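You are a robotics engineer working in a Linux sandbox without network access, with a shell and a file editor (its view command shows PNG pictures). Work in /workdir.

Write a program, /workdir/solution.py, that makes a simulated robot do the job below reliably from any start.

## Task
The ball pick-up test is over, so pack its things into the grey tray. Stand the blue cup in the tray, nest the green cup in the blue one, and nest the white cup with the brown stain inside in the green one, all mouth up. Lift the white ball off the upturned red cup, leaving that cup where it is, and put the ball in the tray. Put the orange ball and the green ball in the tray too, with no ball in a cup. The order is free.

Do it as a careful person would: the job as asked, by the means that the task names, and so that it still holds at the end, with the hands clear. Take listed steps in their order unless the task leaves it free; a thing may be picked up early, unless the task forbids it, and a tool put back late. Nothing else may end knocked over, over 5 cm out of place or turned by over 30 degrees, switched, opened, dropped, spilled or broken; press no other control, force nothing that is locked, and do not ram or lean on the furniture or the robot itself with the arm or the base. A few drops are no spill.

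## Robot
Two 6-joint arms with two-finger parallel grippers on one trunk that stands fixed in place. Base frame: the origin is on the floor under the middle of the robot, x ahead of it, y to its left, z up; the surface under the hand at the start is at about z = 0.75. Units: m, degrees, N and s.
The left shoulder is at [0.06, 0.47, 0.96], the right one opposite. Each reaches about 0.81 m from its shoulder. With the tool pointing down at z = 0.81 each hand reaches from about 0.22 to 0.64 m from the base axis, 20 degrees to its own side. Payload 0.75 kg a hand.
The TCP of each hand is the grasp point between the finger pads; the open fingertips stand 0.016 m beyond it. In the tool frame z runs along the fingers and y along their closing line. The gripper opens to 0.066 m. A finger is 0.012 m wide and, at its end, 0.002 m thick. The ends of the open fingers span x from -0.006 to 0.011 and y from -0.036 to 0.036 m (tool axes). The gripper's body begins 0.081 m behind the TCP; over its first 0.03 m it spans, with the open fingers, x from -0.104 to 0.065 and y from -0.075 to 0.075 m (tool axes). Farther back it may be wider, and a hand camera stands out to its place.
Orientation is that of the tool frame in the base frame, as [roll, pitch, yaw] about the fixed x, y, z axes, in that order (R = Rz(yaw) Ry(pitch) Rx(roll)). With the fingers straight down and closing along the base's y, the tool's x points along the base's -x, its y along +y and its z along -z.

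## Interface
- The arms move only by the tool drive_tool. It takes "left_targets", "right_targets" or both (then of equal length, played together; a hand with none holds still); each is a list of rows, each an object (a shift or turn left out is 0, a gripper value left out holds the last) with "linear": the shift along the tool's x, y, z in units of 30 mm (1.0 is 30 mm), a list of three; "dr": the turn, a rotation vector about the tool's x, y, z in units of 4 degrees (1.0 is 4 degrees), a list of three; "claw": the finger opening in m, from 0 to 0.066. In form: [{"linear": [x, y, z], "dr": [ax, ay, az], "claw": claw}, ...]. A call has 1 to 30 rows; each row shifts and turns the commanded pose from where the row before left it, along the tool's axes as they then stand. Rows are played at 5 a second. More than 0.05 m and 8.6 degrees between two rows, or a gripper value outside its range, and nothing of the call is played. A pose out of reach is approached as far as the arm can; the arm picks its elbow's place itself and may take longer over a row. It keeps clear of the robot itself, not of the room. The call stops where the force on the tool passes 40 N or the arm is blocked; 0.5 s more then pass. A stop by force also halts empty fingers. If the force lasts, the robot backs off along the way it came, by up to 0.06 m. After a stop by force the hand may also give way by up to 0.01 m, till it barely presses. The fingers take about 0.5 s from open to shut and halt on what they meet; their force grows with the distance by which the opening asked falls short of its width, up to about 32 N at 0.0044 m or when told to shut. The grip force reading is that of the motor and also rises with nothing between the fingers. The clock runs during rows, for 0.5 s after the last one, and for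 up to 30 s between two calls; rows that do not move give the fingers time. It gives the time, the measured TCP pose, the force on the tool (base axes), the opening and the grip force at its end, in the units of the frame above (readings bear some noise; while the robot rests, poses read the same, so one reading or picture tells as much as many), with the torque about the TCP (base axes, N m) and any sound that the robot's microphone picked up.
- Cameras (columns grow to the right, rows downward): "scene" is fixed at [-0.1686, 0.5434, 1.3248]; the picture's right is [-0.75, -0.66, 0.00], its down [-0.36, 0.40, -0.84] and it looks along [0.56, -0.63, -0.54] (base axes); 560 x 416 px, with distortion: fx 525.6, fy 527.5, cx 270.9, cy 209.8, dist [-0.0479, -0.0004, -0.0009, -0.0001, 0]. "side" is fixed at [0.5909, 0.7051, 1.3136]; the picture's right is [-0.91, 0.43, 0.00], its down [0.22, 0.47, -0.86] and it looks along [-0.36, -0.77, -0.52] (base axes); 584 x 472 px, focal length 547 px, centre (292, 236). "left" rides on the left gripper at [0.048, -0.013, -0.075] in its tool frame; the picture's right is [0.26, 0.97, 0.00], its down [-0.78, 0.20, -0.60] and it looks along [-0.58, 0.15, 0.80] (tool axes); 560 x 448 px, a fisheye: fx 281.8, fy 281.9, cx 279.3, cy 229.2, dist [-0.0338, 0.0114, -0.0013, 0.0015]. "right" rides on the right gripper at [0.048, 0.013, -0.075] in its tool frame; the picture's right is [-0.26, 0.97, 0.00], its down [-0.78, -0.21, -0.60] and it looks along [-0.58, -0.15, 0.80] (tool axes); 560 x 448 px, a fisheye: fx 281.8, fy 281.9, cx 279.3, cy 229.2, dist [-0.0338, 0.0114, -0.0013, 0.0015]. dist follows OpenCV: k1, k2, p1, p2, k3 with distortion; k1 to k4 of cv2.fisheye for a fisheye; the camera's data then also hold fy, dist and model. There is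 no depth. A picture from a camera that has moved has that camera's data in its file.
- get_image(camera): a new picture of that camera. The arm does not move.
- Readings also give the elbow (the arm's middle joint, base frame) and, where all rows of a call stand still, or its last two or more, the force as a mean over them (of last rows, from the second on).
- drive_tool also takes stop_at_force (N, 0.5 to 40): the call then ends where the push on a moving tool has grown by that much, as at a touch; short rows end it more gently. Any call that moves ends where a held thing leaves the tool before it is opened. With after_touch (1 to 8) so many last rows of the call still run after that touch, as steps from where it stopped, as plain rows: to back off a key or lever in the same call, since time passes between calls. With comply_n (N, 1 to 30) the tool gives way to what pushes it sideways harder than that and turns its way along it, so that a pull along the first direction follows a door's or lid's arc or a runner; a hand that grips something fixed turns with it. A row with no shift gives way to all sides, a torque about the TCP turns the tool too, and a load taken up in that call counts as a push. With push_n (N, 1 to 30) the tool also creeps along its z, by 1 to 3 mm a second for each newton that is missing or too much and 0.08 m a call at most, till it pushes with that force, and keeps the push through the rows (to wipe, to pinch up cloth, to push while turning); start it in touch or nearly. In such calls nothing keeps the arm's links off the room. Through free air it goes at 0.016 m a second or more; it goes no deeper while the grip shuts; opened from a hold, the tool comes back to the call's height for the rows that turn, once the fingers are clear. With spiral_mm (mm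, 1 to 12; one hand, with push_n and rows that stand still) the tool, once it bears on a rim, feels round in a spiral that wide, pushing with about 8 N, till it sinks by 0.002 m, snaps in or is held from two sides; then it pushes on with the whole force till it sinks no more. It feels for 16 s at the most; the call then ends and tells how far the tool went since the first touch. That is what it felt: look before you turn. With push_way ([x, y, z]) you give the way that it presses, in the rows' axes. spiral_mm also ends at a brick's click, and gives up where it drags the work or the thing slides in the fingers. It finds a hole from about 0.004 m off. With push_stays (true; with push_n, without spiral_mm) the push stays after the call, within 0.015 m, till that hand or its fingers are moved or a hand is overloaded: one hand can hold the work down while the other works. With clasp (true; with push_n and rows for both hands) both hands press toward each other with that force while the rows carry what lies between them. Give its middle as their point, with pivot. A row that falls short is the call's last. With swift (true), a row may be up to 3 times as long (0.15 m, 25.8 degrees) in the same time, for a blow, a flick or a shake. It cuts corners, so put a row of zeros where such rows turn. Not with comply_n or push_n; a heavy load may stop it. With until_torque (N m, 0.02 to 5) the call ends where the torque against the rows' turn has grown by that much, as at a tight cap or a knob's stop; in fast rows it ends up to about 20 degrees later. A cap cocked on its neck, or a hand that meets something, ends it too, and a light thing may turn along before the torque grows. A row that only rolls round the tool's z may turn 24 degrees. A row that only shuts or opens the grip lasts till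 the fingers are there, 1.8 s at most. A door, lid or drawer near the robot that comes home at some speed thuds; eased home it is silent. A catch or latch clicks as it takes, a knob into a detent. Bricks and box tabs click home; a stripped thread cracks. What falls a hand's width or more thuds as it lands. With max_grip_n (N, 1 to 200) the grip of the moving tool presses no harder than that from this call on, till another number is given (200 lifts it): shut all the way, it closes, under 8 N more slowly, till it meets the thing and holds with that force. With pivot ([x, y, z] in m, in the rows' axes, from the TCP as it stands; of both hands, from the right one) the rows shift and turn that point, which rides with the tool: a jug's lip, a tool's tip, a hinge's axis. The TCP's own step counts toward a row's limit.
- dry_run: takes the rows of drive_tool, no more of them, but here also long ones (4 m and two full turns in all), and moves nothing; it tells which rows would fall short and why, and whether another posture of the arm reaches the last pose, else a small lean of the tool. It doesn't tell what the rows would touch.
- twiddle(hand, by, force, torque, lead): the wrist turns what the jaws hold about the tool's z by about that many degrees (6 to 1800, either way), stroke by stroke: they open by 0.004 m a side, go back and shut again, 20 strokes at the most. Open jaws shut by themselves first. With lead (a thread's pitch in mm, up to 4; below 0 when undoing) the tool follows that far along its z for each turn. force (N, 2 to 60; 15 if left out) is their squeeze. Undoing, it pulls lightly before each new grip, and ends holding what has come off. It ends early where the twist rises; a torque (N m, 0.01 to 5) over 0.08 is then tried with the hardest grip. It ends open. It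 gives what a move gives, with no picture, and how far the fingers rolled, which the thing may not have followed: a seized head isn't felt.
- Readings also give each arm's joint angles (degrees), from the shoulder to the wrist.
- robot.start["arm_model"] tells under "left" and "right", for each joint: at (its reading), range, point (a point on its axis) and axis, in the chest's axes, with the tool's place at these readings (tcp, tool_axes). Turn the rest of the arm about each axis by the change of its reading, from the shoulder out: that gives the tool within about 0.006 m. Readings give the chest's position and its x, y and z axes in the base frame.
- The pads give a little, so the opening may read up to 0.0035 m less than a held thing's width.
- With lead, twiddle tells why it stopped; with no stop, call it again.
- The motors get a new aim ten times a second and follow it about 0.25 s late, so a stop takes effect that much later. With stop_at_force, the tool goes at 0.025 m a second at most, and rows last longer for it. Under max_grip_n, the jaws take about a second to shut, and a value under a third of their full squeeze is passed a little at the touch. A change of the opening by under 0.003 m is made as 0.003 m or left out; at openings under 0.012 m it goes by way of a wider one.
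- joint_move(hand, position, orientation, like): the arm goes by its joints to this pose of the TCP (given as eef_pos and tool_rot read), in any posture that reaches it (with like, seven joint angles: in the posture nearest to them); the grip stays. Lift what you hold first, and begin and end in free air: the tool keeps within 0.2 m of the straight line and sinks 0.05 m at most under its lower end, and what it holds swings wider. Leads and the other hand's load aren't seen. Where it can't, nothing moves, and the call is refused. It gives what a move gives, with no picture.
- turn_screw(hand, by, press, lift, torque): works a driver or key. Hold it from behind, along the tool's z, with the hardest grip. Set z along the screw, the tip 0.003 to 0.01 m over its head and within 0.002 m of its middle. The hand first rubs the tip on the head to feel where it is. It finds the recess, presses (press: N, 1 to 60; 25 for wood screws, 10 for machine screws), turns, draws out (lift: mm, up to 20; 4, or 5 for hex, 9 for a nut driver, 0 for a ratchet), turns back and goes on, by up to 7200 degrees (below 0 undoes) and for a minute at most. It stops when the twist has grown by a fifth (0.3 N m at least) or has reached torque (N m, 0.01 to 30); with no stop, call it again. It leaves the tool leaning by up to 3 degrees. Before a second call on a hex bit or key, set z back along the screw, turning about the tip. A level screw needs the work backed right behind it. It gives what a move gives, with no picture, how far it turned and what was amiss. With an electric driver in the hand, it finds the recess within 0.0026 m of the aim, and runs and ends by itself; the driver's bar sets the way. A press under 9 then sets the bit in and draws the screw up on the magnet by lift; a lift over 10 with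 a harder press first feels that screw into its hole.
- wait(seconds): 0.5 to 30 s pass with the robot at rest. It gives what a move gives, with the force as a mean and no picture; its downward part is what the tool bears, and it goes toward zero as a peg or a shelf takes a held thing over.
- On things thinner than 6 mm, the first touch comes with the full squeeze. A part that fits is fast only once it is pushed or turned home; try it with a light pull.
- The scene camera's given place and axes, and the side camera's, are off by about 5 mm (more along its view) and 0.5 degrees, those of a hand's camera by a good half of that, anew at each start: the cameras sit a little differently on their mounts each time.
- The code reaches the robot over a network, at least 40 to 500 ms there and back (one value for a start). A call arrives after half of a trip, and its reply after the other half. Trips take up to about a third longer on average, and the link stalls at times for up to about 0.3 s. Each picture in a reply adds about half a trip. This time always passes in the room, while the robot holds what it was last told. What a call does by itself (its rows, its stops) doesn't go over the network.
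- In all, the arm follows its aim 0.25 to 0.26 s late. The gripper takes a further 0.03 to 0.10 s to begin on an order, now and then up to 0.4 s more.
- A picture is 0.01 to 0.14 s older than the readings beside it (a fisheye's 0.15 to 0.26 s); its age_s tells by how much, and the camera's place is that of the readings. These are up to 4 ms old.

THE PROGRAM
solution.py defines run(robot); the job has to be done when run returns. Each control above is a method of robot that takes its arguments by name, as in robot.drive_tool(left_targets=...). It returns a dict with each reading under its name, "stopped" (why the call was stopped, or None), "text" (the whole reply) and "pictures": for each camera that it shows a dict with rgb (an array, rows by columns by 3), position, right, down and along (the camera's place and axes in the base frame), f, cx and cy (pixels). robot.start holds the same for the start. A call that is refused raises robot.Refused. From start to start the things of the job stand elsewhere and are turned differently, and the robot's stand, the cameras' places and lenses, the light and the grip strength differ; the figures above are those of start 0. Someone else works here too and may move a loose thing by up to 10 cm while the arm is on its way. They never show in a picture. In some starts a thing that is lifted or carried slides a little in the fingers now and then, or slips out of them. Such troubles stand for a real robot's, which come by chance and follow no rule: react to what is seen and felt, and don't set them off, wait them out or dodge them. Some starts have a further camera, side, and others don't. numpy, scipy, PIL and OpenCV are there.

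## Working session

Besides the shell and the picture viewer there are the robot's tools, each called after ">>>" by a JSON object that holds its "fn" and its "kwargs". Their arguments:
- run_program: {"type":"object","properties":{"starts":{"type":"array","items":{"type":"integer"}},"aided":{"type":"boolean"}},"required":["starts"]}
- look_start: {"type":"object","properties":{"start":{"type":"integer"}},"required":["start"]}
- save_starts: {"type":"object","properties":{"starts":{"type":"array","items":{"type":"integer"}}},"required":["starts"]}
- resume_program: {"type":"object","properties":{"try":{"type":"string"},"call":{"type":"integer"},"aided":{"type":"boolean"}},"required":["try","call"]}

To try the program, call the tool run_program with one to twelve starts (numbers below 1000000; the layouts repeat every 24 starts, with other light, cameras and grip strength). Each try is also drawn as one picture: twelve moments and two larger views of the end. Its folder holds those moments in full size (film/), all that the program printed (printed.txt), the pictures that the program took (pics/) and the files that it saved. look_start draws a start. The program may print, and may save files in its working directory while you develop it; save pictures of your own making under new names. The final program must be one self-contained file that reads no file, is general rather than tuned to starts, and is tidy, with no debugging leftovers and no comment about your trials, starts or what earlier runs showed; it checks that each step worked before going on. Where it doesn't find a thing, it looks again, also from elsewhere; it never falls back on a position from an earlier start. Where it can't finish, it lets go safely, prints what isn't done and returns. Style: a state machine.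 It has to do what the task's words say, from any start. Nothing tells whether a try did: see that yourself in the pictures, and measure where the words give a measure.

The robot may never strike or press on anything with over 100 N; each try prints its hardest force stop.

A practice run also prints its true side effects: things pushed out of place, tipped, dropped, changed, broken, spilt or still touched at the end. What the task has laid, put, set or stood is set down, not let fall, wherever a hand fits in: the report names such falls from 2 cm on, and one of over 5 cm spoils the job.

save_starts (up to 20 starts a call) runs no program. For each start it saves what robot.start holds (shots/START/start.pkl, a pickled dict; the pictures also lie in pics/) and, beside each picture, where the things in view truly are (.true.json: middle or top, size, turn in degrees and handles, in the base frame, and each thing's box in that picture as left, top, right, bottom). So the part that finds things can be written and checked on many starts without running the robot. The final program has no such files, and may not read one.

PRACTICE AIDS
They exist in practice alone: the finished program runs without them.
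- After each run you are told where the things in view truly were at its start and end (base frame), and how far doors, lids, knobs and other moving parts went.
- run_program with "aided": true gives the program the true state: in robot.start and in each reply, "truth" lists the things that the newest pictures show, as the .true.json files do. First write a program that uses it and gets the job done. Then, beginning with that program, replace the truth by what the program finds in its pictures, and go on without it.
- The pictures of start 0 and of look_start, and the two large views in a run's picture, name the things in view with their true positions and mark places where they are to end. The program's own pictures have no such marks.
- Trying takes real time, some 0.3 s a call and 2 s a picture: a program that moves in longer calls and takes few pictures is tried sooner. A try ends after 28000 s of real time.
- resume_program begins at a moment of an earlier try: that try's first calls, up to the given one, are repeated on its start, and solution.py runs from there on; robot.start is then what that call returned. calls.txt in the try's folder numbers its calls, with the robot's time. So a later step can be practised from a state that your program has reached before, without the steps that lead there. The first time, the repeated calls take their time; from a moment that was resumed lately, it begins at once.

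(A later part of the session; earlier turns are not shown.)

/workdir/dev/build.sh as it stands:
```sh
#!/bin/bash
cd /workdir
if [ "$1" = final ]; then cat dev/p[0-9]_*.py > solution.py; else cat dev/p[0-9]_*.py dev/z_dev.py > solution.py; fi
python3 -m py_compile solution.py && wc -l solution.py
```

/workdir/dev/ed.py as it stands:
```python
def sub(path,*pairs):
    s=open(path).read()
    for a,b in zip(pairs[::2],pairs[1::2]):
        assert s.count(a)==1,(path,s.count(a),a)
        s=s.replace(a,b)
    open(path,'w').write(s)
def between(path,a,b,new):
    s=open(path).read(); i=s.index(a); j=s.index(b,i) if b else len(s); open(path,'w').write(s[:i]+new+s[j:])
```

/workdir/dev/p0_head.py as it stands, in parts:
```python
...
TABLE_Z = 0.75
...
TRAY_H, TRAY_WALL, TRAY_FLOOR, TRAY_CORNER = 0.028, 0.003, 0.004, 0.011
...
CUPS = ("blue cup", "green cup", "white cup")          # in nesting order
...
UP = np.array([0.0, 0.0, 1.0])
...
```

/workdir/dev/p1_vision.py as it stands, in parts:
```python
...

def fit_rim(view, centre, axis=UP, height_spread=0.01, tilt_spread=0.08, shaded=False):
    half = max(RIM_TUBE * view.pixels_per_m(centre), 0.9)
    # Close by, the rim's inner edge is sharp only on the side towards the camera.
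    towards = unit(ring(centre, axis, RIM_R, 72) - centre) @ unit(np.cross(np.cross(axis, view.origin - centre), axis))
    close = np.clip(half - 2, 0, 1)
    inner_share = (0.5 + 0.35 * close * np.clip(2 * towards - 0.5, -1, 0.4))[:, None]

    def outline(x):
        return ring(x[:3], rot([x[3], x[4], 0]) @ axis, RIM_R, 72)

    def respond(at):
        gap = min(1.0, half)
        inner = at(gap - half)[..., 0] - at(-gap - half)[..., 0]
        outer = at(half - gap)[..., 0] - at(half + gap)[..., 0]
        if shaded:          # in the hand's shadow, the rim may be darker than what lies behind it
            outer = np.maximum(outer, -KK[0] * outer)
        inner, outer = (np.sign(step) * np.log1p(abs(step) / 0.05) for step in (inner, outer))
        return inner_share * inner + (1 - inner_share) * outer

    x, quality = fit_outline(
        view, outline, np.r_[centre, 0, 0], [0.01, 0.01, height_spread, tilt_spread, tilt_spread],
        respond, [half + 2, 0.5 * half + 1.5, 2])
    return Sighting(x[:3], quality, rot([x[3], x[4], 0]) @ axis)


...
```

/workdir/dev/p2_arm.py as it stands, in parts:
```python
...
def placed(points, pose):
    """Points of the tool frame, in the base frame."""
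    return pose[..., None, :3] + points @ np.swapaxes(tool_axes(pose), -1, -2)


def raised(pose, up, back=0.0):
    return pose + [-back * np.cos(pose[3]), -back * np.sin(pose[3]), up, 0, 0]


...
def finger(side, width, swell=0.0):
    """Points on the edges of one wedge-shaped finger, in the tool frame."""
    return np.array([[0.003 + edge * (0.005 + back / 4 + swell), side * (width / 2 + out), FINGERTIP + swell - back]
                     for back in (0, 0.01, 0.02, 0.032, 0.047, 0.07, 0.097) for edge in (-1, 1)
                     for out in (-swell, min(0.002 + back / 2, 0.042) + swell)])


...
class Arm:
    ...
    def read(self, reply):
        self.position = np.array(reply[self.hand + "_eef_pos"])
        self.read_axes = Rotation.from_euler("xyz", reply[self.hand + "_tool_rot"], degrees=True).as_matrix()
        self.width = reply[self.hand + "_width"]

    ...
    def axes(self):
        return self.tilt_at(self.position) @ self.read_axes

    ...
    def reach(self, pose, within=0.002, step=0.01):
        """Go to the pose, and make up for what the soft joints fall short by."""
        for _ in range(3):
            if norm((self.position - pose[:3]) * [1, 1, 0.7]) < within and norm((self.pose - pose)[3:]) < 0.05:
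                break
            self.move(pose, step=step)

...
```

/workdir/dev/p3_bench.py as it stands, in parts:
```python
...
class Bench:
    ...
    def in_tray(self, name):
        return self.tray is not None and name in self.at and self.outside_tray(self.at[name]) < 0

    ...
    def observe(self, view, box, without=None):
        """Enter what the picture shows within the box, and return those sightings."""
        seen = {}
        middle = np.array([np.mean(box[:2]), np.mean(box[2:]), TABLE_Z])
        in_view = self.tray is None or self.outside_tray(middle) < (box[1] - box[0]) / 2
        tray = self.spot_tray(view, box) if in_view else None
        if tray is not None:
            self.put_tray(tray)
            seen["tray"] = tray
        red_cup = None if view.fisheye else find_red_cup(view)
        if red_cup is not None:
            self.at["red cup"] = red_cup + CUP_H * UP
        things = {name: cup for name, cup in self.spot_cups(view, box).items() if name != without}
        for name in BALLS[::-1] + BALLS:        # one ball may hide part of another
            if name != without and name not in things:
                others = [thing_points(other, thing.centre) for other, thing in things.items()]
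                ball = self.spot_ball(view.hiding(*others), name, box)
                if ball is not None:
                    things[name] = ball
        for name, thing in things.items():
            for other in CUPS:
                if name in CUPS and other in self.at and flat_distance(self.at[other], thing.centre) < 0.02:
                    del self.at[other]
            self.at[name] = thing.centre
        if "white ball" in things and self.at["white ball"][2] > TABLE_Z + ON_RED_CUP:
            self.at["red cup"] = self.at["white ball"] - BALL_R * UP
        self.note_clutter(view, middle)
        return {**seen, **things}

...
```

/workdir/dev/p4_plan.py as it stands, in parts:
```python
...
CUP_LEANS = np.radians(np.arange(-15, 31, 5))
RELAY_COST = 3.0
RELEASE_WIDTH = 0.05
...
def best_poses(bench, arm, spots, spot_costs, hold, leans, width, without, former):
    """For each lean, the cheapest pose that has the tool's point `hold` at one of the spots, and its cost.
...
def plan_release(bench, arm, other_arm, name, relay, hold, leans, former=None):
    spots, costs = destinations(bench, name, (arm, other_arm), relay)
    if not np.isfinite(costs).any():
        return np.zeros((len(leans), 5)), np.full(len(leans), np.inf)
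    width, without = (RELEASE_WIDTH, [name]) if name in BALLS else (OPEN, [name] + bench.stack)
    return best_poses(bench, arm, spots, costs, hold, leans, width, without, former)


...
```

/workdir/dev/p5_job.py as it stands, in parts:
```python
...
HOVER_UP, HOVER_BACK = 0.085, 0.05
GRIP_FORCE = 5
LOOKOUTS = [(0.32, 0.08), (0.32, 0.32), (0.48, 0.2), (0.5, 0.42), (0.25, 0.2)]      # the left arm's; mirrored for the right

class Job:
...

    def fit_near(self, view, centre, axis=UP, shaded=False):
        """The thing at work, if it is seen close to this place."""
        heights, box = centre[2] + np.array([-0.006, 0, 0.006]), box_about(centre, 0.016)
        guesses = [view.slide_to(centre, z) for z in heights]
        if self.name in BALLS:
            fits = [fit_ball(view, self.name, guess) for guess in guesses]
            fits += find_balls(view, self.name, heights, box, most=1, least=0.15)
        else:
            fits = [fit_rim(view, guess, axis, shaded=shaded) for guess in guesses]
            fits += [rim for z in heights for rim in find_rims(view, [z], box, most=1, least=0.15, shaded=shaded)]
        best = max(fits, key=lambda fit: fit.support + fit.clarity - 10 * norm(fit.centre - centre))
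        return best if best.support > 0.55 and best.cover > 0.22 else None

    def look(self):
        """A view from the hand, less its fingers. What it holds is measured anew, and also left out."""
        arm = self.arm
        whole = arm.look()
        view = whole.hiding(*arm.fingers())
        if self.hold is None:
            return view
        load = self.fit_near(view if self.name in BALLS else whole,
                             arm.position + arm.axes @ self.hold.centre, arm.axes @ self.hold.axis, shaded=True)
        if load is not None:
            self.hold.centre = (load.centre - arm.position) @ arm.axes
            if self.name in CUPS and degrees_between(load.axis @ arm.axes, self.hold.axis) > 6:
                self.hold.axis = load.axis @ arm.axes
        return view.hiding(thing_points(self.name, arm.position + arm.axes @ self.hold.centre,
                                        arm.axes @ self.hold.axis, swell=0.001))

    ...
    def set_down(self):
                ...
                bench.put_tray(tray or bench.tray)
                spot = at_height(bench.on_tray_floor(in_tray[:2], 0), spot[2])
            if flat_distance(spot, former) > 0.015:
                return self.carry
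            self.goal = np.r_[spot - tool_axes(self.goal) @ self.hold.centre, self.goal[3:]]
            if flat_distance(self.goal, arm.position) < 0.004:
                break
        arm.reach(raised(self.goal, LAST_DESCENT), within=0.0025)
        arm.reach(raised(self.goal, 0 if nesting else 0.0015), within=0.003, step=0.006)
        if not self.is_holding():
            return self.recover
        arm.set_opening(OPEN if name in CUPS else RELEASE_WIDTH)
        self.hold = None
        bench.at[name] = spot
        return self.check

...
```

```bash
cd /workdir && cat dev/t_held.py; cat dev/t_looks.py; cat dev/t_plan.py; cat dev/see.py
```

```text
"""Close-up rim fits (held cup, last look before the grip, rim under the held cup) against the truth."""
exec(open('/workdir/dev/lib.py').read())
import multiprocessing as mp, os
def one(run):
    out=[]
    for i,L in enumerate(load_looks(run)):
        if L['camera'] not in ('left','right') or not L['truth'] or L['name'] not in CUPS or L['state'] not in ('grip','carry','set_down'): continue
        j,pic=restore(L); T=named_truth(L['truth']); arm=j.arm; t=T[j.name]; p=np.array(t['centre'])+(0,0,.0212)
        whole=arm.look()
        if j.hold is None: f=j.fit_near(whole,j.goal[:3]+tool_axes(j.goal)@GRIP_POINT); kind='grip'
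        else: f=j.fit_near(whole,arm.position+arm.axes@j.hold.centre,arm.axes@j.hold.axis); kind='held'
        out.append((kind,run,i,0 if f is None else f.support,np.nan if f is None else degrees_between(f.axis,UP)-t['tilt'],np.nan if f is None else (f.centre-p)[2]*1000,0))
        if L['state']=='set_down' and j.bench.stack and flat_distance(j.goal,j.bench.at[j.bench.stack[-1]])<.03:
            v=j.look(); top=j.bench.stack[-1]; r=j.fit_near(v,j.bench.at[top]); q=np.array(T[top]['centre'])+(0,0,.0212)
            e=np.full(3,np.nan) if r is None or f is None else ((r.centre-q)-(f.centre-p))*1000
            out.append(('under',run,i,0 if r is None else r.support,norm(e[:2]),e[2],np.degrees(j.goal[4]),0 if r is None else r.cover))
    return out
if __name__=='__main__':
    runs=[os.path.basename(d) for a in sys.argv[1:] for d in sorted(glob.glob('/workdir/runs/'+a)) if os.path.exists(d+'/looks.pkl')]
    with mp.Pool(2) as p: R=sum(p.map(one,runs,1),[])
    for k in ('grip','held'):
        A=np.array([r[3:6] for r in R if r[0]==k]); print(k,len(A),'support p0/5/50',np.percentile(A[:,0],[0,5,50]),'tilt err p50/95/100',np.nanpercentile(abs(A[:,1]),[50,95,100]),'z p5/50/95',np.nanpercentile(A[:,2],[5,50,95]))
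    print('under: lean support cover xy z'); U=sorted([r for r in R if r[0]=='under'],key=lambda r:r[6])
    print(' | '.join('%d %.2f/%.2f %.1f %.1f'%(r[6],r[3],r[7],r[4],r[5]) for r in U))
"""Re-run observe() on the logged hand pictures and compare with the truth."""
exec(open('/workdir/dev/lib.py').read())
import multiprocessing as mp, os
def tpos(n,t):
    c=np.array(t['centre'])
    return c+(0,0,-.014 if n=='tray' else 0 if n in BALLS else .0212)
def one(run):
    out=[]
    for i,L in enumerate(load_looks(run)):
        if L['camera'] not in ('left','right') or not L['truth'] or L['state'] in('grip','set_down'): continue
        j,pic=restore(L); v=j.look(); T=named_truth(L['truth']); P={n:tpos(n,t) for n,t in T.items()}
        centre=j.goal[:3] if L['state'] in('approach','carry','check') else j.arm.position+.04*np.r_[np.cos(j.arm.pose[3]),np.sin(j.arm.pose[3]),0]
        t0=time.process_time(); seen=j.bench.observe(v,box_about(centre,.15),None if j.hold is None else j.name); dt=time.process_time()-t0
        for n,p in P.items():
            if j.hold is not None and n==j.name: continue
            if n in CUPS and (T[n]['tilt']>20 or any(flat_distance(p,P[o])<.01 and P[o][2]>p[2] and not (j.hold is not None and o==j.name) for o in CUPS if o!=n)): 
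                if n in seen and T[n]['tilt']>20: out.append((run,i,L['state'],n,'TIPPED SEEN',0,None,dt))
                continue
            occ=[thing_points(o,q) for o,q in P.items() if o not in (n,'tray') and not (n in CUPS and o in CUPS and flat_distance(p,q)<.01) and (n=='tray' or norm(q-v.origin)<norm(p-v.origin))]
            pts=p+(TRAY_EDGE+TRAY_H*UP)@rot(np.radians(T[n]['yaw'])*UP).T if n=='tray' else ball_outline(v,p,40) if n in BALLS else ring(p,UP,RIM_R,40)
            vis=np.isfinite(v.hiding(*occ).tones_at(pts)[:,0]).mean()
            inbox=np.max(abs(p-centre)[:2])<.13
            if n in seen:
                e=(seen[n].centre-p)*1000
                out.append((run,i,L['state'],n,'FALSE' if norm(e)>32 else 'ok',vis,(e,seen[n].support,seen[n].cover),dt))
            elif inbox and vis>(.4 if n=='tray' else .7): out.append((run,i,L['state'],n,'MISS',vis,None,dt))
    return out
if __name__=='__main__':
    runs=[os.path.basename(d) for a in sys.argv[1:] for d in sorted(glob.glob('/workdir/runs/'+a)) if os.path.exists(d+'/looks.pkl')]
    with mp.Pool(2) as p: R=sum(p.map(one,runs,1),[])
    pickle.dump(R,open('/tmp/R.pkl','wb'))
    for r in R:
        if r[4]!='ok': print(r[0],r[1],r[2],r[3],r[4],'vis%.2f'%r[5],'' if r[6] is None else '%s s%.2f/%.2f'%(r[6][0].round(),r[6][1],r[6][2]))
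    for n in ('tray',)+CUPS+BALLS:
        ok=[r for r in R if r[3]==n and r[4]=='ok']; E=np.array([r[6][0] for r in ok])
        if ok: print('%-11s ok %d miss %d false %d  |xy| p50 %.0f p95 %.0f  |z| p50 %.0f p95 %.0f  support p5 %.2f'%(n,len(ok),sum(r[3]==n and r[4]=='MISS' for r in R),sum(r[3]==n and r[4]=='FALSE' for r in R),*np.percentile(norm(E[:,:2]),[50,95]),*np.percentile(abs(E[:,2]),[50,95]),np.percentile([r[6][1] for r in ok],5)))
    print('cpu %.2f'%np.mean([r[7] for r in R]))
exec(open('dev/lib.py').read())
class R: pass
starts=[int(a) for a in sys.argv[1:]] or range(24)
for s in starts:
    r=R(); r.start=pickle.load(open(f'shots/{s}/start.pkl','rb'))
    arms=[Arm(r,'left'),Arm(r,'right')]; b=Bench(); t0=time.time()
    for c in ('side','scene'): b.observe(View(r.start['pictures'][c]),BENCH)
    miss=[n for n in CUPS+BALLS if n not in b.at]
    print('start',s,'missing',miss,'tray',None if b.tray is None else np.r_[b.tray.centre[:2],np.degrees(b.tray.yaw)],'%.1fs'%(time.time()-t0))
    if b.tray is None: continue
    todo=[n for n in CUPS+BALLS if n in b.at]
    for _ in range(10):
        if not todo: break
        n=todo[0]; t0=time.time()
        p=plan_transfer(b,arms,n)
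        if p is None: print('   NO PLAN',n); todo.pop(0); continue
        arm,pose,relay=p; other=arms[arm is arms[0]]
        leans=LEANS if n in BALLS else pose[4:5]
        g,c=plan_release(b,arm,other,n,relay,GRIP_POINT,leans); i=np.argmin(c); g=g[i]
        arm.position=pose[:3]; arm.read_axes=tool_axes(pose); arm.width=.045
        w=plan_carry(b,arm,n,GRIP_POINT,g)
        f1=b.gaps(placed(hand_points(OPEN),pose),[n]); f2=b.gaps(placed(hand_points(RELEASE_WIDTH if n in BALLS else OPEN),g),[n]+(b.stack if n in CUPS else []))
        spot=placed(GRIP_POINT[None],g)[0]
        print('   %-11s %-5s %s pick turn %4.0f lean %2.0f gap %3.0f/%3.0f | put turn %4.0f lean %2.0f gap %3.0f/%3.0f cost %.1f at %s z %.3f det %.2f %.1fs'%(n,arm.hand,'RELAY' if relay else '     ',np.degrees(pose[3]-arm.heading(pose)),np.degrees(pose[4]),f1[0].min()*1e3,f1[1].min()*1e3,np.degrees(g[3]-arm.heading(g)),np.degrees(g[4]),f2[0].min()*1e3,f2[1].min()*1e3,c[i],np.round(b.in_tray_frame(spot)[:2]*1000),w[0][2],norm((w[1]-(w[0]+w[2])/2)[:2]),time.time()-t0))
        b.at[n]=spot
        if not relay:
            todo.pop(0)
            if n in CUPS:
                if b.stack: del b.at[b.stack[-1]]
                b.stack.append(n); b.at[n]=at_height(spot,b.stack_height())
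exec(open('/workdir/dev/lib.py').read())
run=sys.argv[1]; Ls=load_looks(run); imgs=[]
for i in sys.argv[2:]:
    L=Ls[int(i)]; img=cv2.imdecode(L['pic']['rgb'],1)
    cv2.putText(img,f"#{i} {L['camera']} {L['state']} {L['name']}",(5,15),0,.5,(255,255,0),1); imgs.append(img)
sheet(imgs,min(3,len(imgs)),'/workdir/view/see.png')
```

```bash
cd /workdir && export OMP_NUM_THREADS=1 && cat > /tmp/e.py <<'EOF'
exec(open('dev/ed.py').read())
sub('dev/p1_vision.py','tilt_spread=0.08, shaded=False):','tilt_spread=0.08, shade=0.0):',
'''        if shaded:          # in the hand's shadow, the rim may be darker than what lies behind it
            outer = np.maximum(outer, -KK[0] * outer)''',
'''        if shade:           # in the hand's shadow, the rim may be darker than what lies behind it
            outer = np.maximum(outer, -shade * outer)''')
sub('dev/p5_job.py','axis=UP, shaded=False):','axis=UP, shade=0.1):','axis, shaded=shaded)','axis, shade=shade)','least=0.15, shaded=shaded)','least=0.15, shade=shade)','self.hold.axis, shaded=True)','self.hold.axis, shade=0.7)')
sub('dev/t_held.py','arm.axes@j.hold.axis); kind','arm.axes@j.hold.axis,shade=.7); kind')
EOF
python3 /tmp/e.py && time python3 dev/t_held.py '008*' '007*'
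```

```text
grip 80 support p0/5/50 [0.65 0.73 0.9 ] tilt err p50/95/100 [1.79 4.65 8.9 ] z p5/50/95 [-1.78  0.73  3.95]
held 101 support p0/5/50 [0.75 0.82 0.89] tilt err p50/95/100 [0.96 4.   4.67] z p5/50/95 [-4.81 -1.28  1.74]
under: lean support cover xy z
-15 0.00/0.00 nan nan | -15 0.00/0.00 nan nan | -15 0.00/0.00 nan nan | -15 0.00/0.00 nan nan | -15 0.00/0.00 nan nan | -10 0.00/0.00 nan nan | -10 0.00/0.00 nan nan | -10 0.00/0.00 nan nan | -10 0.00/0.00 nan nan | -10 0.00/0.00 nan nan | -4 1.00/0.38 0.9 0.5 | 0 1.00/0.43 0.7 1.4 | 0 1.00/0.36 0.8 4.8 | 0 1.00/0.40 0.9 2.8 | 0 1.00/0.36 0.7 2.7 | 0 1.00/0.36 0.5 0.2 | 0 1.00/0.40 2.7 2.7 | 0 1.00/0.40 0.7 2.5 | 0 1.00/0.40 2.2 3.3 | 0 1.00/0.33 1.1 0.5 | 0 1.00/0.40 3.0 4.9 | 0 1.00/0.39 2.8 1.3 | 0 1.00/0.36 1.9 3.0 | 5 1.00/0.47 1.9 2.3 | 5 1.00/0.49 1.6 3.5 | 5 1.00/0.49 2.0 4.8 | 5 1.00/0.47 0.9 2.4 | 6 1.00/0.46 2.0 4.8 | 10 1.00/0.53 1.6 2.8 | 10 1.00/0.51 4.1 4.7 | 10 1.00/0.47 1.0 3.4 | 14 1.00/0.47 2.1 5.4 | 25 1.00/0.60 2.5 1.4
real	0m24.615s
user	0m46.631s
sys	0m0.482s
```

```bash
cd /workdir && export OMP_NUM_THREADS=1 && cat > /tmp/e.py <<'EOF'
exec(open('dev/ed.py').read())
sub('dev/p4_plan.py','''    return best_poses(bench, arm, spots, costs, hold, leans, width, without, former)
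''','''    poses, costs = best_poses(bench, arm, spots, costs, hold, leans, width, without, former)
    if name in CUPS and bench.stack and not relay:
        costs[leans < LEAST_NESTING_LEAN] = np.inf
    return poses, costs
''','RELAY_COST = 3.0','''LEAST_NESTING_LEAN = np.radians(-8)             # with less, the held cup hides the one under it
RELAY_COST = 3.0''')
sub('dev/p3_bench.py','''        for name, thing in things.items():
            for other in CUPS:''','''        for name, thing in things.items():
            if tray is None and self.in_tray(name):     # its place only means something beside the tray's
                continue
            for other in CUPS:''')
sub('dev/p5_job.py','''        arm.reach(raised(self.goal, 0 if nesting else 0.0015), within=0.003, step=0.006)
''','''        tips = placed(finger(1, arm.width), self.goal)[:, 2].min()
        spare = 0 if nesting else max(0.0015, TABLE_Z + TRAY_FLOOR + TIPS_ABOVE_FLOOR - tips)
        arm.reach(raised(self.goal, spare), within=0.003, step=0.006)
''','GRIP_FORCE = 5','GRIP_FORCE = 5\nTIPS_ABOVE_FLOOR = 0.01')
EOF
python3 /tmp/e.py && dev/build.sh && python3 dev/t_plan.py 8 23 3 | cut -c1-170
```

```text
1575 solution.py
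start 8 missing [] tray [ 0.32 -0.06 11.07] 3.1s
   blue cup    left        pick turn   -0 lean 10 gap  76/113 | put turn  -45 lean 10 gap   8/ 57 cost 1.1 at [-51.  21.] z 0.859 det 0.00 0.1s
   green cup   left        pick turn    0 lean  5 gap  51/ 45 | put turn    0 lean  5 gap  20/ 56 cost 0.0 at [-51.  21.] z 0.868 det 0.00 0.1s
   white cup   left        pick turn   60 lean -5 gap   7/  7 | put turn   90 lean -5 gap  29/ 64 cost 0.6 at [-51.  21.] z 0.894 det 0.00 0.2s
   white ball  left        pick turn    0 lean 45 gap  12/ 28 | put turn  -15 lean 10 gap  11/ 60 cost 0.3 at [33. 18.] z 0.845 det 0.00 1.3s
   orange ball right       pick turn    0 lean 30 gap 143/ 12 | put turn   45 lean 20 gap   8/  9 cost 1.3 at [ -8. -18.] z 0.846 det 0.00 1.1s
   green ball  right       pick turn   15 lean  0 gap 189/  9 | put turn   90 lean -5 gap   4/  8 cost 4.9 at [ 49. -18.] z 0.835 det 0.00 1.3s
start 23 missing [] tray [ 0.33 -0.22  8.98] 2.6s
   blue cup    right       pick turn    0 lean -5 gap  38/ 13 | put turn   15 lean -5 gap   7/ 59 cost 1.9 at [ 51. -21.] z 0.858 det 0.00 0.1s
   green cup   left  RELAY pick turn   -0 lean  0 gap  33/ 17 | put turn    0 lean  0 gap  53/ 18 cost 0.0 at [ 22. 222.] z 0.859 det 0.00 0.7s
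   green cup   right       pick turn    0 lean  0 gap  56/ 43 | put turn    0 lean  0 gap  23/ 58 cost 0.0 at [ 51. -21.] z 0.868 det 0.00 0.1s
   white cup   right       pick turn  -75 lean -5 gap  12/  5 | put turn    0 lean -5 gap  29/ 65 cost 0.0 at [ 51. -21.] z 0.894 det 0.00 0.1s
   white ball  right       pick turn    0 lean 20 gap  10/ 27 | put turn   60 lean -5 gap  11/ 83 cost 0.3 at [24. 27.] z 0.845 det 0.00 0.9s
   orange ball right       pick turn    0 lean 15 gap  92/ 18 | put turn  -15 lean 10 gap   8/ 47 cost 1.6 at [-49.   9.] z 0.835 det 0.12 0.8s
   green ball  right       pick turn   45 lean  0 gap  16/ -0 | put turn  -30 lean -5 gap   7/  5 cost 3.6 at [-8. -9.] z 0.835 det 0.00 0.8s
start 3 missing [] tray [ 0.37 -0.08 81.73] 2.3s
   blue cup    left        pick turn    0 lean 15 gap  43/ 14 | put turn    0 lean 15 gap   9/ 59 cost 1.1 at [ 51. -21.] z 0.859 det 0.00 0.1s
   green cup   left        pick turn    0 lean 15 gap 133/ 20 | put turn    0 lean 15 gap  23/ 73 cost 0.4 at [ 51. -21.] z 0.868 det 0.00 0.1s
   white cup   left  RELAY pick turn   59 lean -10 gap  11/  5 | put turn    0 lean -10 gap  25/ 35 cost 0.1 at [ 82. 128.] z 0.898 det 0.00 0.5s
   white cup   right       pick turn    0 lean  5 gap  13/ 31 | put turn    0 lean  5 gap  29/ 66 cost 0.0 at [ 51. -21.] z 0.874 det 0.00 0.1s
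   white ball  left        pick turn   -0 lean 30 gap  11/ 27 | put turn   45 lean 15 gap   9/ 49 cost 1.1 at [24. 27.] z 0.846 det 0.12 0.7s
   orange ball right       pick turn    0 lean  0 gap  63/ 56 | put turn    0 lean -15 gap   9/ 19 cost 1.5 at [-49.   9.] z 0.834 det 0.00 0.9s
   green ball  right       pick turn  -60 lean  0 gap  13/  9 | put turn   45 lean -5 gap   7/  7 cost 3.7 at [-8. -9.] z 0.835 det 0.00 1.0s
```

>>> {"fn": "run_program", "kwargs": {"starts": [1011,1013,1015,1018,1019,1021], "aided": true}}

```text
start 1011: the program ran to its end; ended at 373 s after 186 calls; force stops 0; side effects: none; picture: runs/009_start1011/film.png
truly, at the start (base frame, m): small plastic cup middle [0.342, 0.136, 0.772], turned -42.0 degrees; ball tray top [0.374, -0.086, 0.754], turned 82.0 degrees; small plastic cup middle [0.429, 0.207, 0.772], turned -51.0 degrees; stained plastic cup middle [0.203, 0.258, 0.772], turned -99.0 degrees; table tennis ball middle [0.587, 0.07, 0.816], turned -90.0 degrees; table tennis ball middle [0.521, -0.197, 0.77], turned 112.0 degrees; table tennis ball middle [0.414, -0.226, 0.77], turned -35.0 degrees; ball tray middle [0.374, -0.086, 0.764], turned 82.0 degrees; bench scale tare button middle [0.474, -0.515, 0.769], slid to -0.0 (shut 0.0, open 0.002); bench scale middle [0.56, -0.46, 0.759], turned -90.0 degrees; cleaning cloth middle [0.3, -0.668, 0.753], its own corners [[0.192, -0.577, 0.756], [0.207, -0.775, 0.754], [0.406, -0.759, 0.753], [0.391, -0.56, 0.753]], 100% lying open; battery tester middle [0.53, -0.66, 0.767], turned -90.0 degrees; barrel power plug middle [0.52, 0.297, 0.761], turned -124.0 degrees; taped wire joint middle [0.541, 0.246, 0.755], turned -104.0 degrees; barrel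 power jack middle [0.546, 0.279, 0.76], turned -124.0 degrees; battery middle [0.655, -0.621, 0.757], turned 84.0 degrees
truly, at the end (base frame, m): small plastic cup middle [0.403, -0.04, 0.776], turned -47.0 degrees; ball tray top [0.374, -0.086, 0.754], turned 82.0 degrees; small plastic cup middle [0.403, -0.04, 0.783], turned -42.0 degrees; stained plastic cup middle [0.403, -0.04, 0.789], turned -168.0 degrees; table tennis ball middle [0.359, -0.072, 0.774], turned -69.0 degrees; table tennis ball middle [0.387, -0.121, 0.774], turned 67.0 degrees; table tennis ball middle [0.341, -0.123, 0.774], turned -108.0 degrees; ball tray middle [0.374, -0.086, 0.764], turned 82.0 degrees; bench scale tare button middle [0.474, -0.515, 0.769], slid to -0.0 (shut 0.0, open 0.002); battery tester slider middle [0.508, -0.691, 0.779], slid to -0.0 (shut 0.0, open 0.012); motor power cord middle [0.513, 0.492, 0.758]; cleaning cloth middle [0.3, -0.668, 0.753], its own corners [[0.192, -0.577, 0.756], [0.207, -0.775, 0.754], [0.406, -0.759, 0.753], [0.391, -0.56, 0.753]], 100% lying open; bench power switch middle [0.525, 0.7, 0.781], turned to 10.0 degrees (shut -10.0, open 10.0); battery tester middle [0.53, -0.66, 0.767], turned -90.0 degrees; motor power adapter middle [0.597, 0.694, 0.799], turned -90.0 degrees; bench scale middle [0.56, -0.46, 0.759], turned -90.0 degrees
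truly, parts that move: bench scale tare button slides from 0 (shut) to 2 (open) mm: -0 at the start, -0 to -0 on the way, -0 at the end; battery tester slider slides from 0 (shut) to 12 (open) mm: -0 at the start, -0 to -0 on the way, -0 at the end; bench power switch turns from -10 (shut) to 10 (open) degrees: 10 at the start, 10 to 10 on the way, 10 at the end; motor shaft turns from 0 (shut) to 360 (open) degrees: -0 at the start, -0 to -0 on the way, -0 at the end; tool box clasp turns from 0 (shut) to 80 (open) degrees: 0 at the start, 0 to 0 on the way, 0 at the end; tool box handle turns from 0 (shut) to 90 (open) degrees: -0 at the start, -0 to -0 on the way, -0 at the end; tool box lid turns from 0 (shut) to 100 (open) degrees: -0 at the start, -0 to -0 on the way, -0 at the end
Everything is packed.
t 373.3 real 643 cpu 53 pics 48 {'blue cup': 1, 'green cup': 1, 'white cup': 3, 'white ball': 1, 'orange ball': 1, 'green ball': 1}

start 1013: the program ran to its end; ended at 274 s after 142 calls; force stops 0; side effects: none; picture: runs/009_start1013/film.png
truly, at the start (base frame, m): small plastic cup middle [0.361, 0.28, 0.772], turned 69.0 degrees; ball tray top [0.382, 0.042, 0.754], turned -73.0 degrees; small plastic cup middle [0.274, 0.196, 0.772], turned -178.0 degrees; stained plastic cup middle [0.224, 0.015, 0.772], turned 31.0 degrees; table tennis ball middle [0.537, 0.02, 0.816], turned -90.0 degrees; table tennis ball middle [0.432, -0.316, 0.77], turned -59.0 degrees; table tennis ball middle [0.368, -0.342, 0.77], turned 0.0 degrees; ball tray middle [0.382, 0.042, 0.764], turned -73.0 degrees; small plastic cup middle [0.537, 0.02, 0.774], turned -90.0 degrees; barrel power plug middle [0.47, 0.247, 0.761], turned -124.0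 degrees; barrel power jack middle [0.496, 0.229, 0.76], turned -124.0 degrees; taped wire joint middle [0.491, 0.196, 0.755], turned -104.0 degrees; red spare wire middle [0.53, 0.234, 0.759]; orange extension wire middle [0.534, 0.233, 0.76]; brown extension wire middle [0.535, 0.231, 0.76]; yellow link wire middle [0.531, 0.106, 0.755]
truly, at the end (base frame, m): small plastic cup middle [0.391, 0.103, 0.776], turned 68.0 degrees; ball tray top [0.382, 0.042, 0.754], turned -73.0 degrees; small plastic cup middle [0.391, 0.103, 0.783], turned 157.0 degrees; stained plastic cup middle [0.391, 0.103, 0.789], turned -22.0 degrees; table tennis ball middle [0.358, 0.064, 0.774], turned -28.0 degrees; table tennis ball middle [0.397, -0.005, 0.774], turned 7.0 degrees; table tennis ball middle [0.392, 0.035, 0.774], turned 63.0 degrees; ball tray middle [0.382, 0.042, 0.764], turned -73.0 degrees; bench scale tare button middle [0.424, -0.565, 0.769], slid to -0.0 (shut 0.0, open 0.002); bench power switch middle [0.475, 0.65, 0.781], turned to 10.0 degrees (shut -10.0, open 10.0); motor power adapter middle [0.547, 0.644, 0.799], turned -90.0 degrees; bench scale middle [0.51, -0.51, 0.759], turned -90.0 degrees; motor power cord middle [0.463, 0.442, 0.758]; battery tester slider middle [0.458, -0.741, 0.779], slid to -0.0 (shut 0.0, open 0.012); battery tester middle [0.48, -0.71, 0.767], turned -90.0 degrees; cleaning cloth middle [0.25, -0.718, 0.753], its own corners [[0.142, -0.627, 0.756], [0.157, -0.825, 0.754], [0.356, -0.809, 0.753], [0.341, -0.61, 0.753]], 100% lying open
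truly, parts that move: bench scale tare button slides from 0 (shut) to 2 (open) mm: -0 at the start, -0 to -0 on the way, -0 at the end; battery tester slider slides from 0 (shut) to 12 (open) mm: -0 at the start, -0 to -0 on the way, -0 at the end; motor shaft turns from 0 (shut) to 360 (open) degrees: -0 at the start, -0 to -0 on the way, -0 at the end; bench power switch turns from -10 (shut) to 10 (open) degrees: 10 at the start, 10 to 10 on the way, 10 at the end; tool box clasp turns from 0 (shut) to 80 (open) degrees: 0 at the start, 0 to 0 on the way, 0 at the end; tool box handle turns from 0 (shut) to 90 (open) degrees: -0 at the start, -0 to -0 on the way, -0 at the end; tool box lid turns from 0 (shut) to 100 (open) degrees: -0 at the start, -0 to -0 on the way, -0 at the end
Everything is packed.
t 274.3 real 472 cpu 45 pics 37 {'blue cup': 1, 'green cup': 1, 'white cup': 1, 'white ball': 1, 'orange ball': 1, 'green ball': 1}

start 1015: the program ran to its end; ended at 268 s after 137 calls; force stops 0; side effects: none; picture: runs/009_start1015/film.png
truly, at the start (base frame, m): small plastic cup middle [0.412, 0.205, 0.772], turned 58.0 degrees; ball tray top [0.366, -0.033, 0.754], turned 97.0 degrees; small plastic cup middle [0.248, 0.251, 0.772], turned 10.0 degrees; stained plastic cup middle [0.24, 0.113, 0.772], turned 176.0 degrees; table tennis ball middle [0.587, 0.07, 0.816], turned -90.0 degrees; table tennis ball middle [0.486, -0.27, 0.77], turned 174.0 degrees; table tennis ball middle [0.387, -0.234, 0.77], turned 39.0 degrees; ball tray middle [0.366, -0.033, 0.764], turned 97.0 degrees; barrel power plug middle [0.52, 0.297, 0.761], turned -124.0 degrees; small plastic cup middle [0.587, 0.07, 0.774], turned -90.0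 degrees; barrel power jack middle [0.546, 0.279, 0.76], turned -124.0 degrees; taped wire joint middle [0.541, 0.246, 0.755], turned -104.0 degrees; red spare wire middle [0.58, 0.284, 0.759]; orange extension wire middle [0.584, 0.283, 0.76]; brown extension wire middle [0.585, 0.281, 0.76]; white return wire middle [0.589, 0.177, 0.754]
truly, at the end (base frame, m): small plastic cup middle [0.381, 0.02, 0.776], turned 56.0 degrees; ball tray top [0.366, -0.033, 0.754], turned 97.0 degrees; small plastic cup middle [0.381, 0.02, 0.783], turned -23.0 degrees; stained plastic cup middle [0.381, 0.021, 0.789], turned 127.0 degrees; table tennis ball middle [0.338, -0.012, 0.774], turned -53.0 degrees; table tennis ball middle [0.357, -0.079, 0.774], turned -162.0 degrees; table tennis ball middle [0.394, -0.062, 0.774], turned 7.0 degrees; ball tray middle [0.366, -0.033, 0.764], turned 97.0 degrees; bench scale tare button middle [0.474, -0.515, 0.769], slid to -0.0 (shut 0.0, open 0.002); battery tester slider middle [0.508, -0.691, 0.779], slid to -0.0 (shut 0.0, open 0.012); cleaning cloth middle [0.3, -0.668, 0.753], its own corners [[0.192, -0.577, 0.756], [0.207, -0.775, 0.754], [0.406, -0.759, 0.753], [0.391, -0.56, 0.753]], 100% lying open; motor power cord middle [0.513, 0.492, 0.758]; bench power switch middle [0.525, 0.7, 0.781], turned to 10.0 degrees (shut -10.0, open 10.0); battery tester middle [0.53, -0.66, 0.767], turned -90.0 degrees; motor power adapter middle [0.597, 0.694, 0.799], turned -90.0 degrees; bench scale middle [0.56, -0.46, 0.759], turned -90.0 degrees
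truly, parts that move: bench scale tare button slides from 0 (shut) to 2 (open) mm: -0 at the start, -0 to -0 on the way, -0 at the end; battery tester slider slides from 0 (shut) to 12 (open) mm: -0 at the start, -0 to -0 on the way, -0 at the end; motor shaft turns from 0 (shut) to 360 (open) degrees: -0 at the start, -0 to -0 on the way, -0 at the end; bench power switch turns from -10 (shut) to 10 (open) degrees: 10 at the start, 10 to 10 on the way, 10 at the end; tool box clasp turns from 0 (shut) to 80 (open) degrees: 0 at the start, 0 to 0 on the way, 0 at the end; tool box handle turns from 0 (shut) to 90 (open) degrees: -0 at the start, -0 to -0 on the way, -0 at the end; tool box lid turns from 0 (shut) to 100 (open) degrees: -0 at the start, -0 to -0 on the way, -0 at the end
Everything is packed.
t 267.5 real 442 cpu 43 pics 37 {'blue cup': 1, 'green cup': 1, 'white cup': 1, 'white ball': 1, 'orange ball': 1, 'green ball': 1}

start 1018: the program ran to its end; ended at 281 s after 140 calls; force stops 0; side effects: none; picture: runs/009_start1018/film.png
truly, at the start (base frame, m): small plastic cup middle [0.344, 0.297, 0.772], turned 81.0 degrees; ball tray top [0.263, -0.074, 0.754], turned -81.0 degrees; small plastic cup middle [0.248, 0.319, 0.772], turned -116.0 degrees; stained plastic cup middle [0.339, 0.167, 0.772], turned -24.0 degrees; table tennis ball middle [0.537, 0.02, 0.816], turned -90.0 degrees; table tennis ball middle [0.558, -0.27, 0.77], turned -154.0 degrees; table tennis ball middle [0.355, -0.239, 0.77], turned -24.0 degrees; ball tray middle [0.263, -0.074, 0.764], turned -81.0 degrees; small plastic cup middle [0.537, 0.02, 0.774], turned -90.0 degrees; barrel power plug middle [0.47, 0.247, 0.761], turned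 -124.0 degrees; barrel power jack middle [0.496, 0.229, 0.76], turned -124.0 degrees; red spare wire middle [0.53, 0.234, 0.759]; motor power cord middle [0.463, 0.442, 0.758]; orange extension wire middle [0.534, 0.233, 0.76]; brown extension wire middle [0.535, 0.231, 0.76]; taped wire joint middle [0.491, 0.196, 0.755], turned -104.0 degrees
truly, at the end (base frame, m): small plastic cup middle [0.28, -0.026, 0.776], turned -14.0 degrees; ball tray top [0.266, -0.075, 0.754], turned -81.0 degrees; small plastic cup middle [0.28, -0.026, 0.783], turned 167.0 degrees; stained plastic cup middle [0.28, -0.026, 0.789], turned -43.0 degrees; table tennis ball middle [0.27, -0.085, 0.774], turned 33.0 degrees; table tennis ball middle [0.29, -0.133, 0.774], turned -121.0 degrees; table tennis ball middle [0.231, -0.047, 0.774], turned -54.0 degrees; ball tray middle [0.266, -0.075, 0.764], turned -81.0 degrees; bench scale tare button middle [0.424, -0.565, 0.769], slid to -0.0 (shut 0.0, open 0.002); bench power switch middle [0.475, 0.65, 0.781], turned to 10.0 degrees (shut -10.0, open 10.0); motor power adapter middle [0.547, 0.644, 0.799], turned -90.0 degrees; bench scale middle [0.51, -0.51, 0.759], turned -90.0 degrees; battery tester slider middle [0.458, -0.741, 0.779], slid to -0.0 (shut 0.0, open 0.012); motor power cord middle [0.463, 0.442, 0.758]; battery tester middle [0.48, -0.71, 0.767], turned -90.0 degrees; cleaning cloth middle [0.25, -0.718, 0.753], its own corners [[0.142, -0.627, 0.756], [0.157, -0.825, 0.754], [0.356, -0.809, 0.753], [0.341, -0.61, 0.753]], 100% lying open
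truly, parts that move: bench scale tare button slides from 0 (shut) to 2 (open) mm: -0 at the start, -0 to -0 on the way, -0 at the end; battery tester slider slides from 0 (shut) to 12 (open) mm: -0 at the start, -0 to -0 on the way, -0 at the end; bench power switch turns from -10 (shut) to 10 (open) degrees: 10 at the start, 10 to 10 on the way, 10 at the end; motor shaft turns from 0 (shut) to 360 (open) degrees: -0 at the start, -0 to -0 on the way, -0 at the end; tool box clasp turns from 0 (shut) to 80 (open) degrees: 0 at the start, 0 to 0 on the way, 0 at the end; tool box handle turns from 0 (shut) to 90 (open) degrees: -0 at the start, -0 to -0 on the way, -0 at the end; tool box lid turns from 0 (shut) to 100 (open) degrees: -0 at the start, -0 to -0 on the way, -0 at the end
Everything is packed.
t 281.3 real 480 cpu 46 pics 37 {'blue cup': 1, 'green cup': 1, 'white cup': 1, 'white ball': 1, 'orange ball': 1, 'green ball': 1}

start 1019: the program ran to its end; ended at 278 s after 143 calls; force stops 0; side effects: none; picture: runs/009_start1019/film.png
truly, at the start (base frame, m): small plastic cup middle [0.37, 0.234, 0.772], turned 142.0 degrees; ball tray top [0.366, 0.001, 0.754], turned -32.0 degrees; small plastic cup middle [0.417, 0.388, 0.772], turned -15.0 degrees; stained plastic cup middle [0.267, 0.256, 0.772], turned -137.0 degrees; table tennis ball middle [0.587, 0.07, 0.816], turned -90.0 degrees; table tennis ball middle [0.507, -0.159, 0.77], turned 135.0 degrees; table tennis ball middle [0.36, -0.332, 0.77], turned 21.0 degrees; ball tray middle [0.366, 0.001, 0.764], turned -32.0 degrees; small plastic cup middle [0.587, 0.07, 0.774], turned -90.0 degrees; barrel power plug middle [0.52, 0.297, 0.761], turned -124.0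 degrees; barrel power jack middle [0.546, 0.279, 0.76], turned -124.0 degrees; taped wire joint middle [0.541, 0.246, 0.755], turned -104.0 degrees; red spare wire middle [0.58, 0.284, 0.759]; orange extension wire middle [0.584, 0.283, 0.76]; brown extension wire middle [0.585, 0.281, 0.76]; yellow link wire middle [0.581, 0.156, 0.755]
truly, at the end (base frame, m): small plastic cup middle [0.333, 0.044, 0.776], turned 107.0 degrees; ball tray top [0.366, 0.001, 0.754], turned -32.0 degrees; small plastic cup middle [0.333, 0.044, 0.783], turned -58.0 degrees; stained plastic cup middle [0.333, 0.044, 0.789], turned 167.0 degrees; table tennis ball middle [0.336, -0.011, 0.774], turned -163.0 degrees; table tennis ball middle [0.402, 0.0, 0.774], turned 154.0 degrees; table tennis ball middle [0.388, -0.041, 0.774], turned -11.0 degrees; ball tray middle [0.366, 0.001, 0.764], turned -32.0 degrees; bench scale tare button middle [0.474, -0.515, 0.769], slid to -0.0 (shut 0.0, open 0.002); battery tester slider middle [0.508, -0.691, 0.779], slid to -0.0 (shut 0.0, open 0.012); cleaning cloth middle [0.3, -0.668, 0.753], its own corners [[0.192, -0.577, 0.756], [0.207, -0.775, 0.754], [0.406, -0.759, 0.753], [0.391, -0.56, 0.753]], 100% lying open; motor power cord middle [0.513, 0.492, 0.758]; bench power switch middle [0.525, 0.7, 0.781], turned to 10.0 degrees (shut -10.0, open 10.0); battery tester middle [0.53, -0.66, 0.767], turned -90.0 degrees; motor power adapter middle [0.597, 0.694, 0.799], turned -90.0 degrees; bench scale middle [0.56, -0.46, 0.759], turned -90.0 degrees
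truly, parts that move: bench scale tare button slides from 0 (shut) to 2 (open) mm: -0 at the start, -0 to -0 on the way, -0 at the end; battery tester slider slides from 0 (shut) to 12 (open) mm: -0 at the start, -0 to -0 on the way, -0 at the end; motor shaft turns from 0 (shut) to 360 (open) degrees: -0 at the start, -0 to -0 on the way, -0 at the end; bench power switch turns from -10 (shut) to 10 (open) degrees: 10 at the start, 10 to 10 on the way, 10 at the end; tool box clasp turns from 0 (shut) to 80 (open) degrees: 0 at the start, 0 to 0 on the way, 0 at the end; tool box handle turns from 0 (shut) to 90 (open) degrees: -0 at the start, -0 to -0 on the way, -0 at the end
Everything is packed.
t 278.0 real 472 cpu 50 pics 41 {'blue cup': 1, 'green cup': 1, 'white cup': 1, 'white ball': 1, 'orange ball': 1, 'green ball': 1}

start 1021: the program ran to its end; ended at 314 s after 160 calls; force stops 0; side effects: none; picture: runs/009_start1021/film.png
truly, at the start (base frame, m): small plastic cup middle [0.354, 0.21, 0.772], turned -71.0 degrees; ball tray top [0.314, 0.029, 0.754], turned 156.0 degrees; small plastic cup middle [0.334, 0.451, 0.772], turned -65.0 degrees; stained plastic cup middle [0.233, 0.173, 0.772], turned 87.0 degrees; table tennis ball middle [0.537, 0.07, 0.816], turned -90.0 degrees; table tennis ball middle [0.344, -0.119, 0.77], turned 157.0 degrees; table tennis ball middle [0.282, -0.152, 0.77], turned -93.0 degrees; ball tray middle [0.314, 0.029, 0.764], turned 156.0 degrees; motor power cord middle [0.463, 0.492, 0.758]; barrel power plug middle [0.47, 0.297, 0.761], turned -124.0 degrees; small plastic cup middle [0.537, 0.07, 0.774], turned -90.0 degrees; barrel power jack middle [0.496, 0.279, 0.76], turned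 -124.0 degrees; red spare wire middle [0.53, 0.284, 0.759]; orange extension wire middle [0.534, 0.283, 0.76]; brown extension wire middle [0.535, 0.281, 0.76]; taped wire joint middle [0.491, 0.246, 0.755], turned -104.0 degrees
truly, at the end (base frame, m): small plastic cup middle [0.356, 0.015, 0.776], turned -109.0 degrees; ball tray top [0.314, 0.029, 0.754], turned 156.0 degrees; small plastic cup middle [0.356, 0.015, 0.783], turned -109.0 degrees; stained plastic cup middle [0.356, 0.015, 0.789], turned 12.0 degrees; table tennis ball middle [0.308, 0.033, 0.774], turned -82.0 degrees; table tennis ball middle [0.266, 0.021, 0.774], turned 142.0 degrees; table tennis ball middle [0.292, 0.07, 0.774], turned -66.0 degrees; ball tray middle [0.314, 0.029, 0.764], turned 156.0 degrees; bench scale tare button middle [0.424, -0.515, 0.769], slid to -0.0 (shut 0.0, open 0.002); battery tester slider middle [0.458, -0.691, 0.779], slid to -0.0 (shut 0.0, open 0.012); bench power switch middle [0.475, 0.7, 0.781], turned to 10.0 degrees (shut -10.0, open 10.0); motor power cord middle [0.463, 0.492, 0.758]; battery tester middle [0.48, -0.66, 0.767], turned -90.0 degrees; motor power adapter middle [0.547, 0.694, 0.799], turned -90.0 degrees; bench scale middle [0.51, -0.46, 0.759], turned -90.0 degrees; cleaning cloth middle [0.25, -0.668, 0.753], its own corners [[0.142, -0.577, 0.756], [0.157, -0.775, 0.754], [0.356, -0.759, 0.753], [0.341, -0.56, 0.753]], 100% lying open
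truly, parts that move: bench scale tare button slides from 0 (shut) to 2 (open) mm: -0 at the start, -0 to -0 on the way, -0 at the end; battery tester slider slides from 0 (shut) to 12 (open) mm: -0 at the start, -0 to -0 on the way, -0 at the end; motor shaft turns from 0 (shut) to 360 (open) degrees: -0 at the start, -0 to -0 on the way, -0 at the end; bench power switch turns from -10 (shut) to 10 (open) degrees: 10 at the start, 10 to 10 on the way, 10 at the end; tool box clasp turns from 0 (shut) to 80 (open) degrees: 0 at the start, 0 to 0 on the way, 0 at the end
Everything is packed.
t 313.5 real 545 cpu 55 pics 43 {'blue cup': 1, 'green cup': 1, 'white cup': 1, 'white ball': 1, 'orange ball': 1, 'green ball': 1}
```

```bash
cd /workdir && export OMP_NUM_THREADS=1 && python3 dev/audit.py '009*'; for d in runs/009*; do python3 - <<EOF
import glob,os
print("$d", sorted(set(os.path.basename(f).split('_')[1] for f in glob.glob("$d/pics/000_*"))))
EOF
done
```

```text
009_start1011 Fmax 36  Bc/l:agcsk Gc/l:agcsk Wc/l*:a Wc/l*:agcsk Wc/r:agcsk Wb/l:agcsk Ob/r:agcsk Gb/r:agcskif
009_start1013 Fmax 26  Bc/l:agcsk Gc/l:agcsk Wc/l:agcsk Wb/l:agcsk Ob/r:agcsk Gb/r:agcskif
009_start1015 Fmax 26  Bc/l:agcsk Gc/l:agcsk Wc/l:agcsk Wb/l:agcsk Ob/r:agcsk Gb/r:agcskif
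009_start1018 Fmax 31  Bc/l:agcsk Gc/l:agcsk Wc/l:agcsk Wb/r:agcsk Ob/r:agcsk Gb/r:agcskif
      #35 check(green ball) tray moved [ 3 -1  0]
009_start1019 Fmax 29  Bc/l:agcsk Gc/l:agcsk Wc/l:agcsk Wb/l:agccsk Ob/r:agcsk Gb/r:agcskif
009_start1021 Fmax 32  Bc/l:agcsk Gc/l:agcsk Wc/l:agcsk Wb/l:agcsk Ob/r:agccsk Gb/r:agcscskif
      #12 check green cup tilt 0
runs/009_start1011 ['left.json', 'left.png', 'right.json', 'right.png', 'scene.json', 'scene.png', 'side.json', 'side.png']
runs/009_start1013 ['left.json', 'left.png', 'right.json', 'right.png', 'scene.json', 'scene.png', 'side.json', 'side.png']
runs/009_start1015 ['left.json', 'left.png', 'right.json', 'right.png', 'scene.json', 'scene.png', 'side.json', 'side.png']
runs/009_start1018 ['left.json', 'left.png', 'right.json', 'right.png', 'scene.json', 'scene.png', 'side.json', 'side.png']
runs/009_start1019 ['left.json', 'left.png', 'right.json', 'right.png', 'scene.json', 'scene.png', 'side.json', 'side.png']
runs/009_start1021 ['left.json', 'left.png', 'right.json', 'right.png', 'scene.json', 'scene.png', 'side.json', 'side.png']
```

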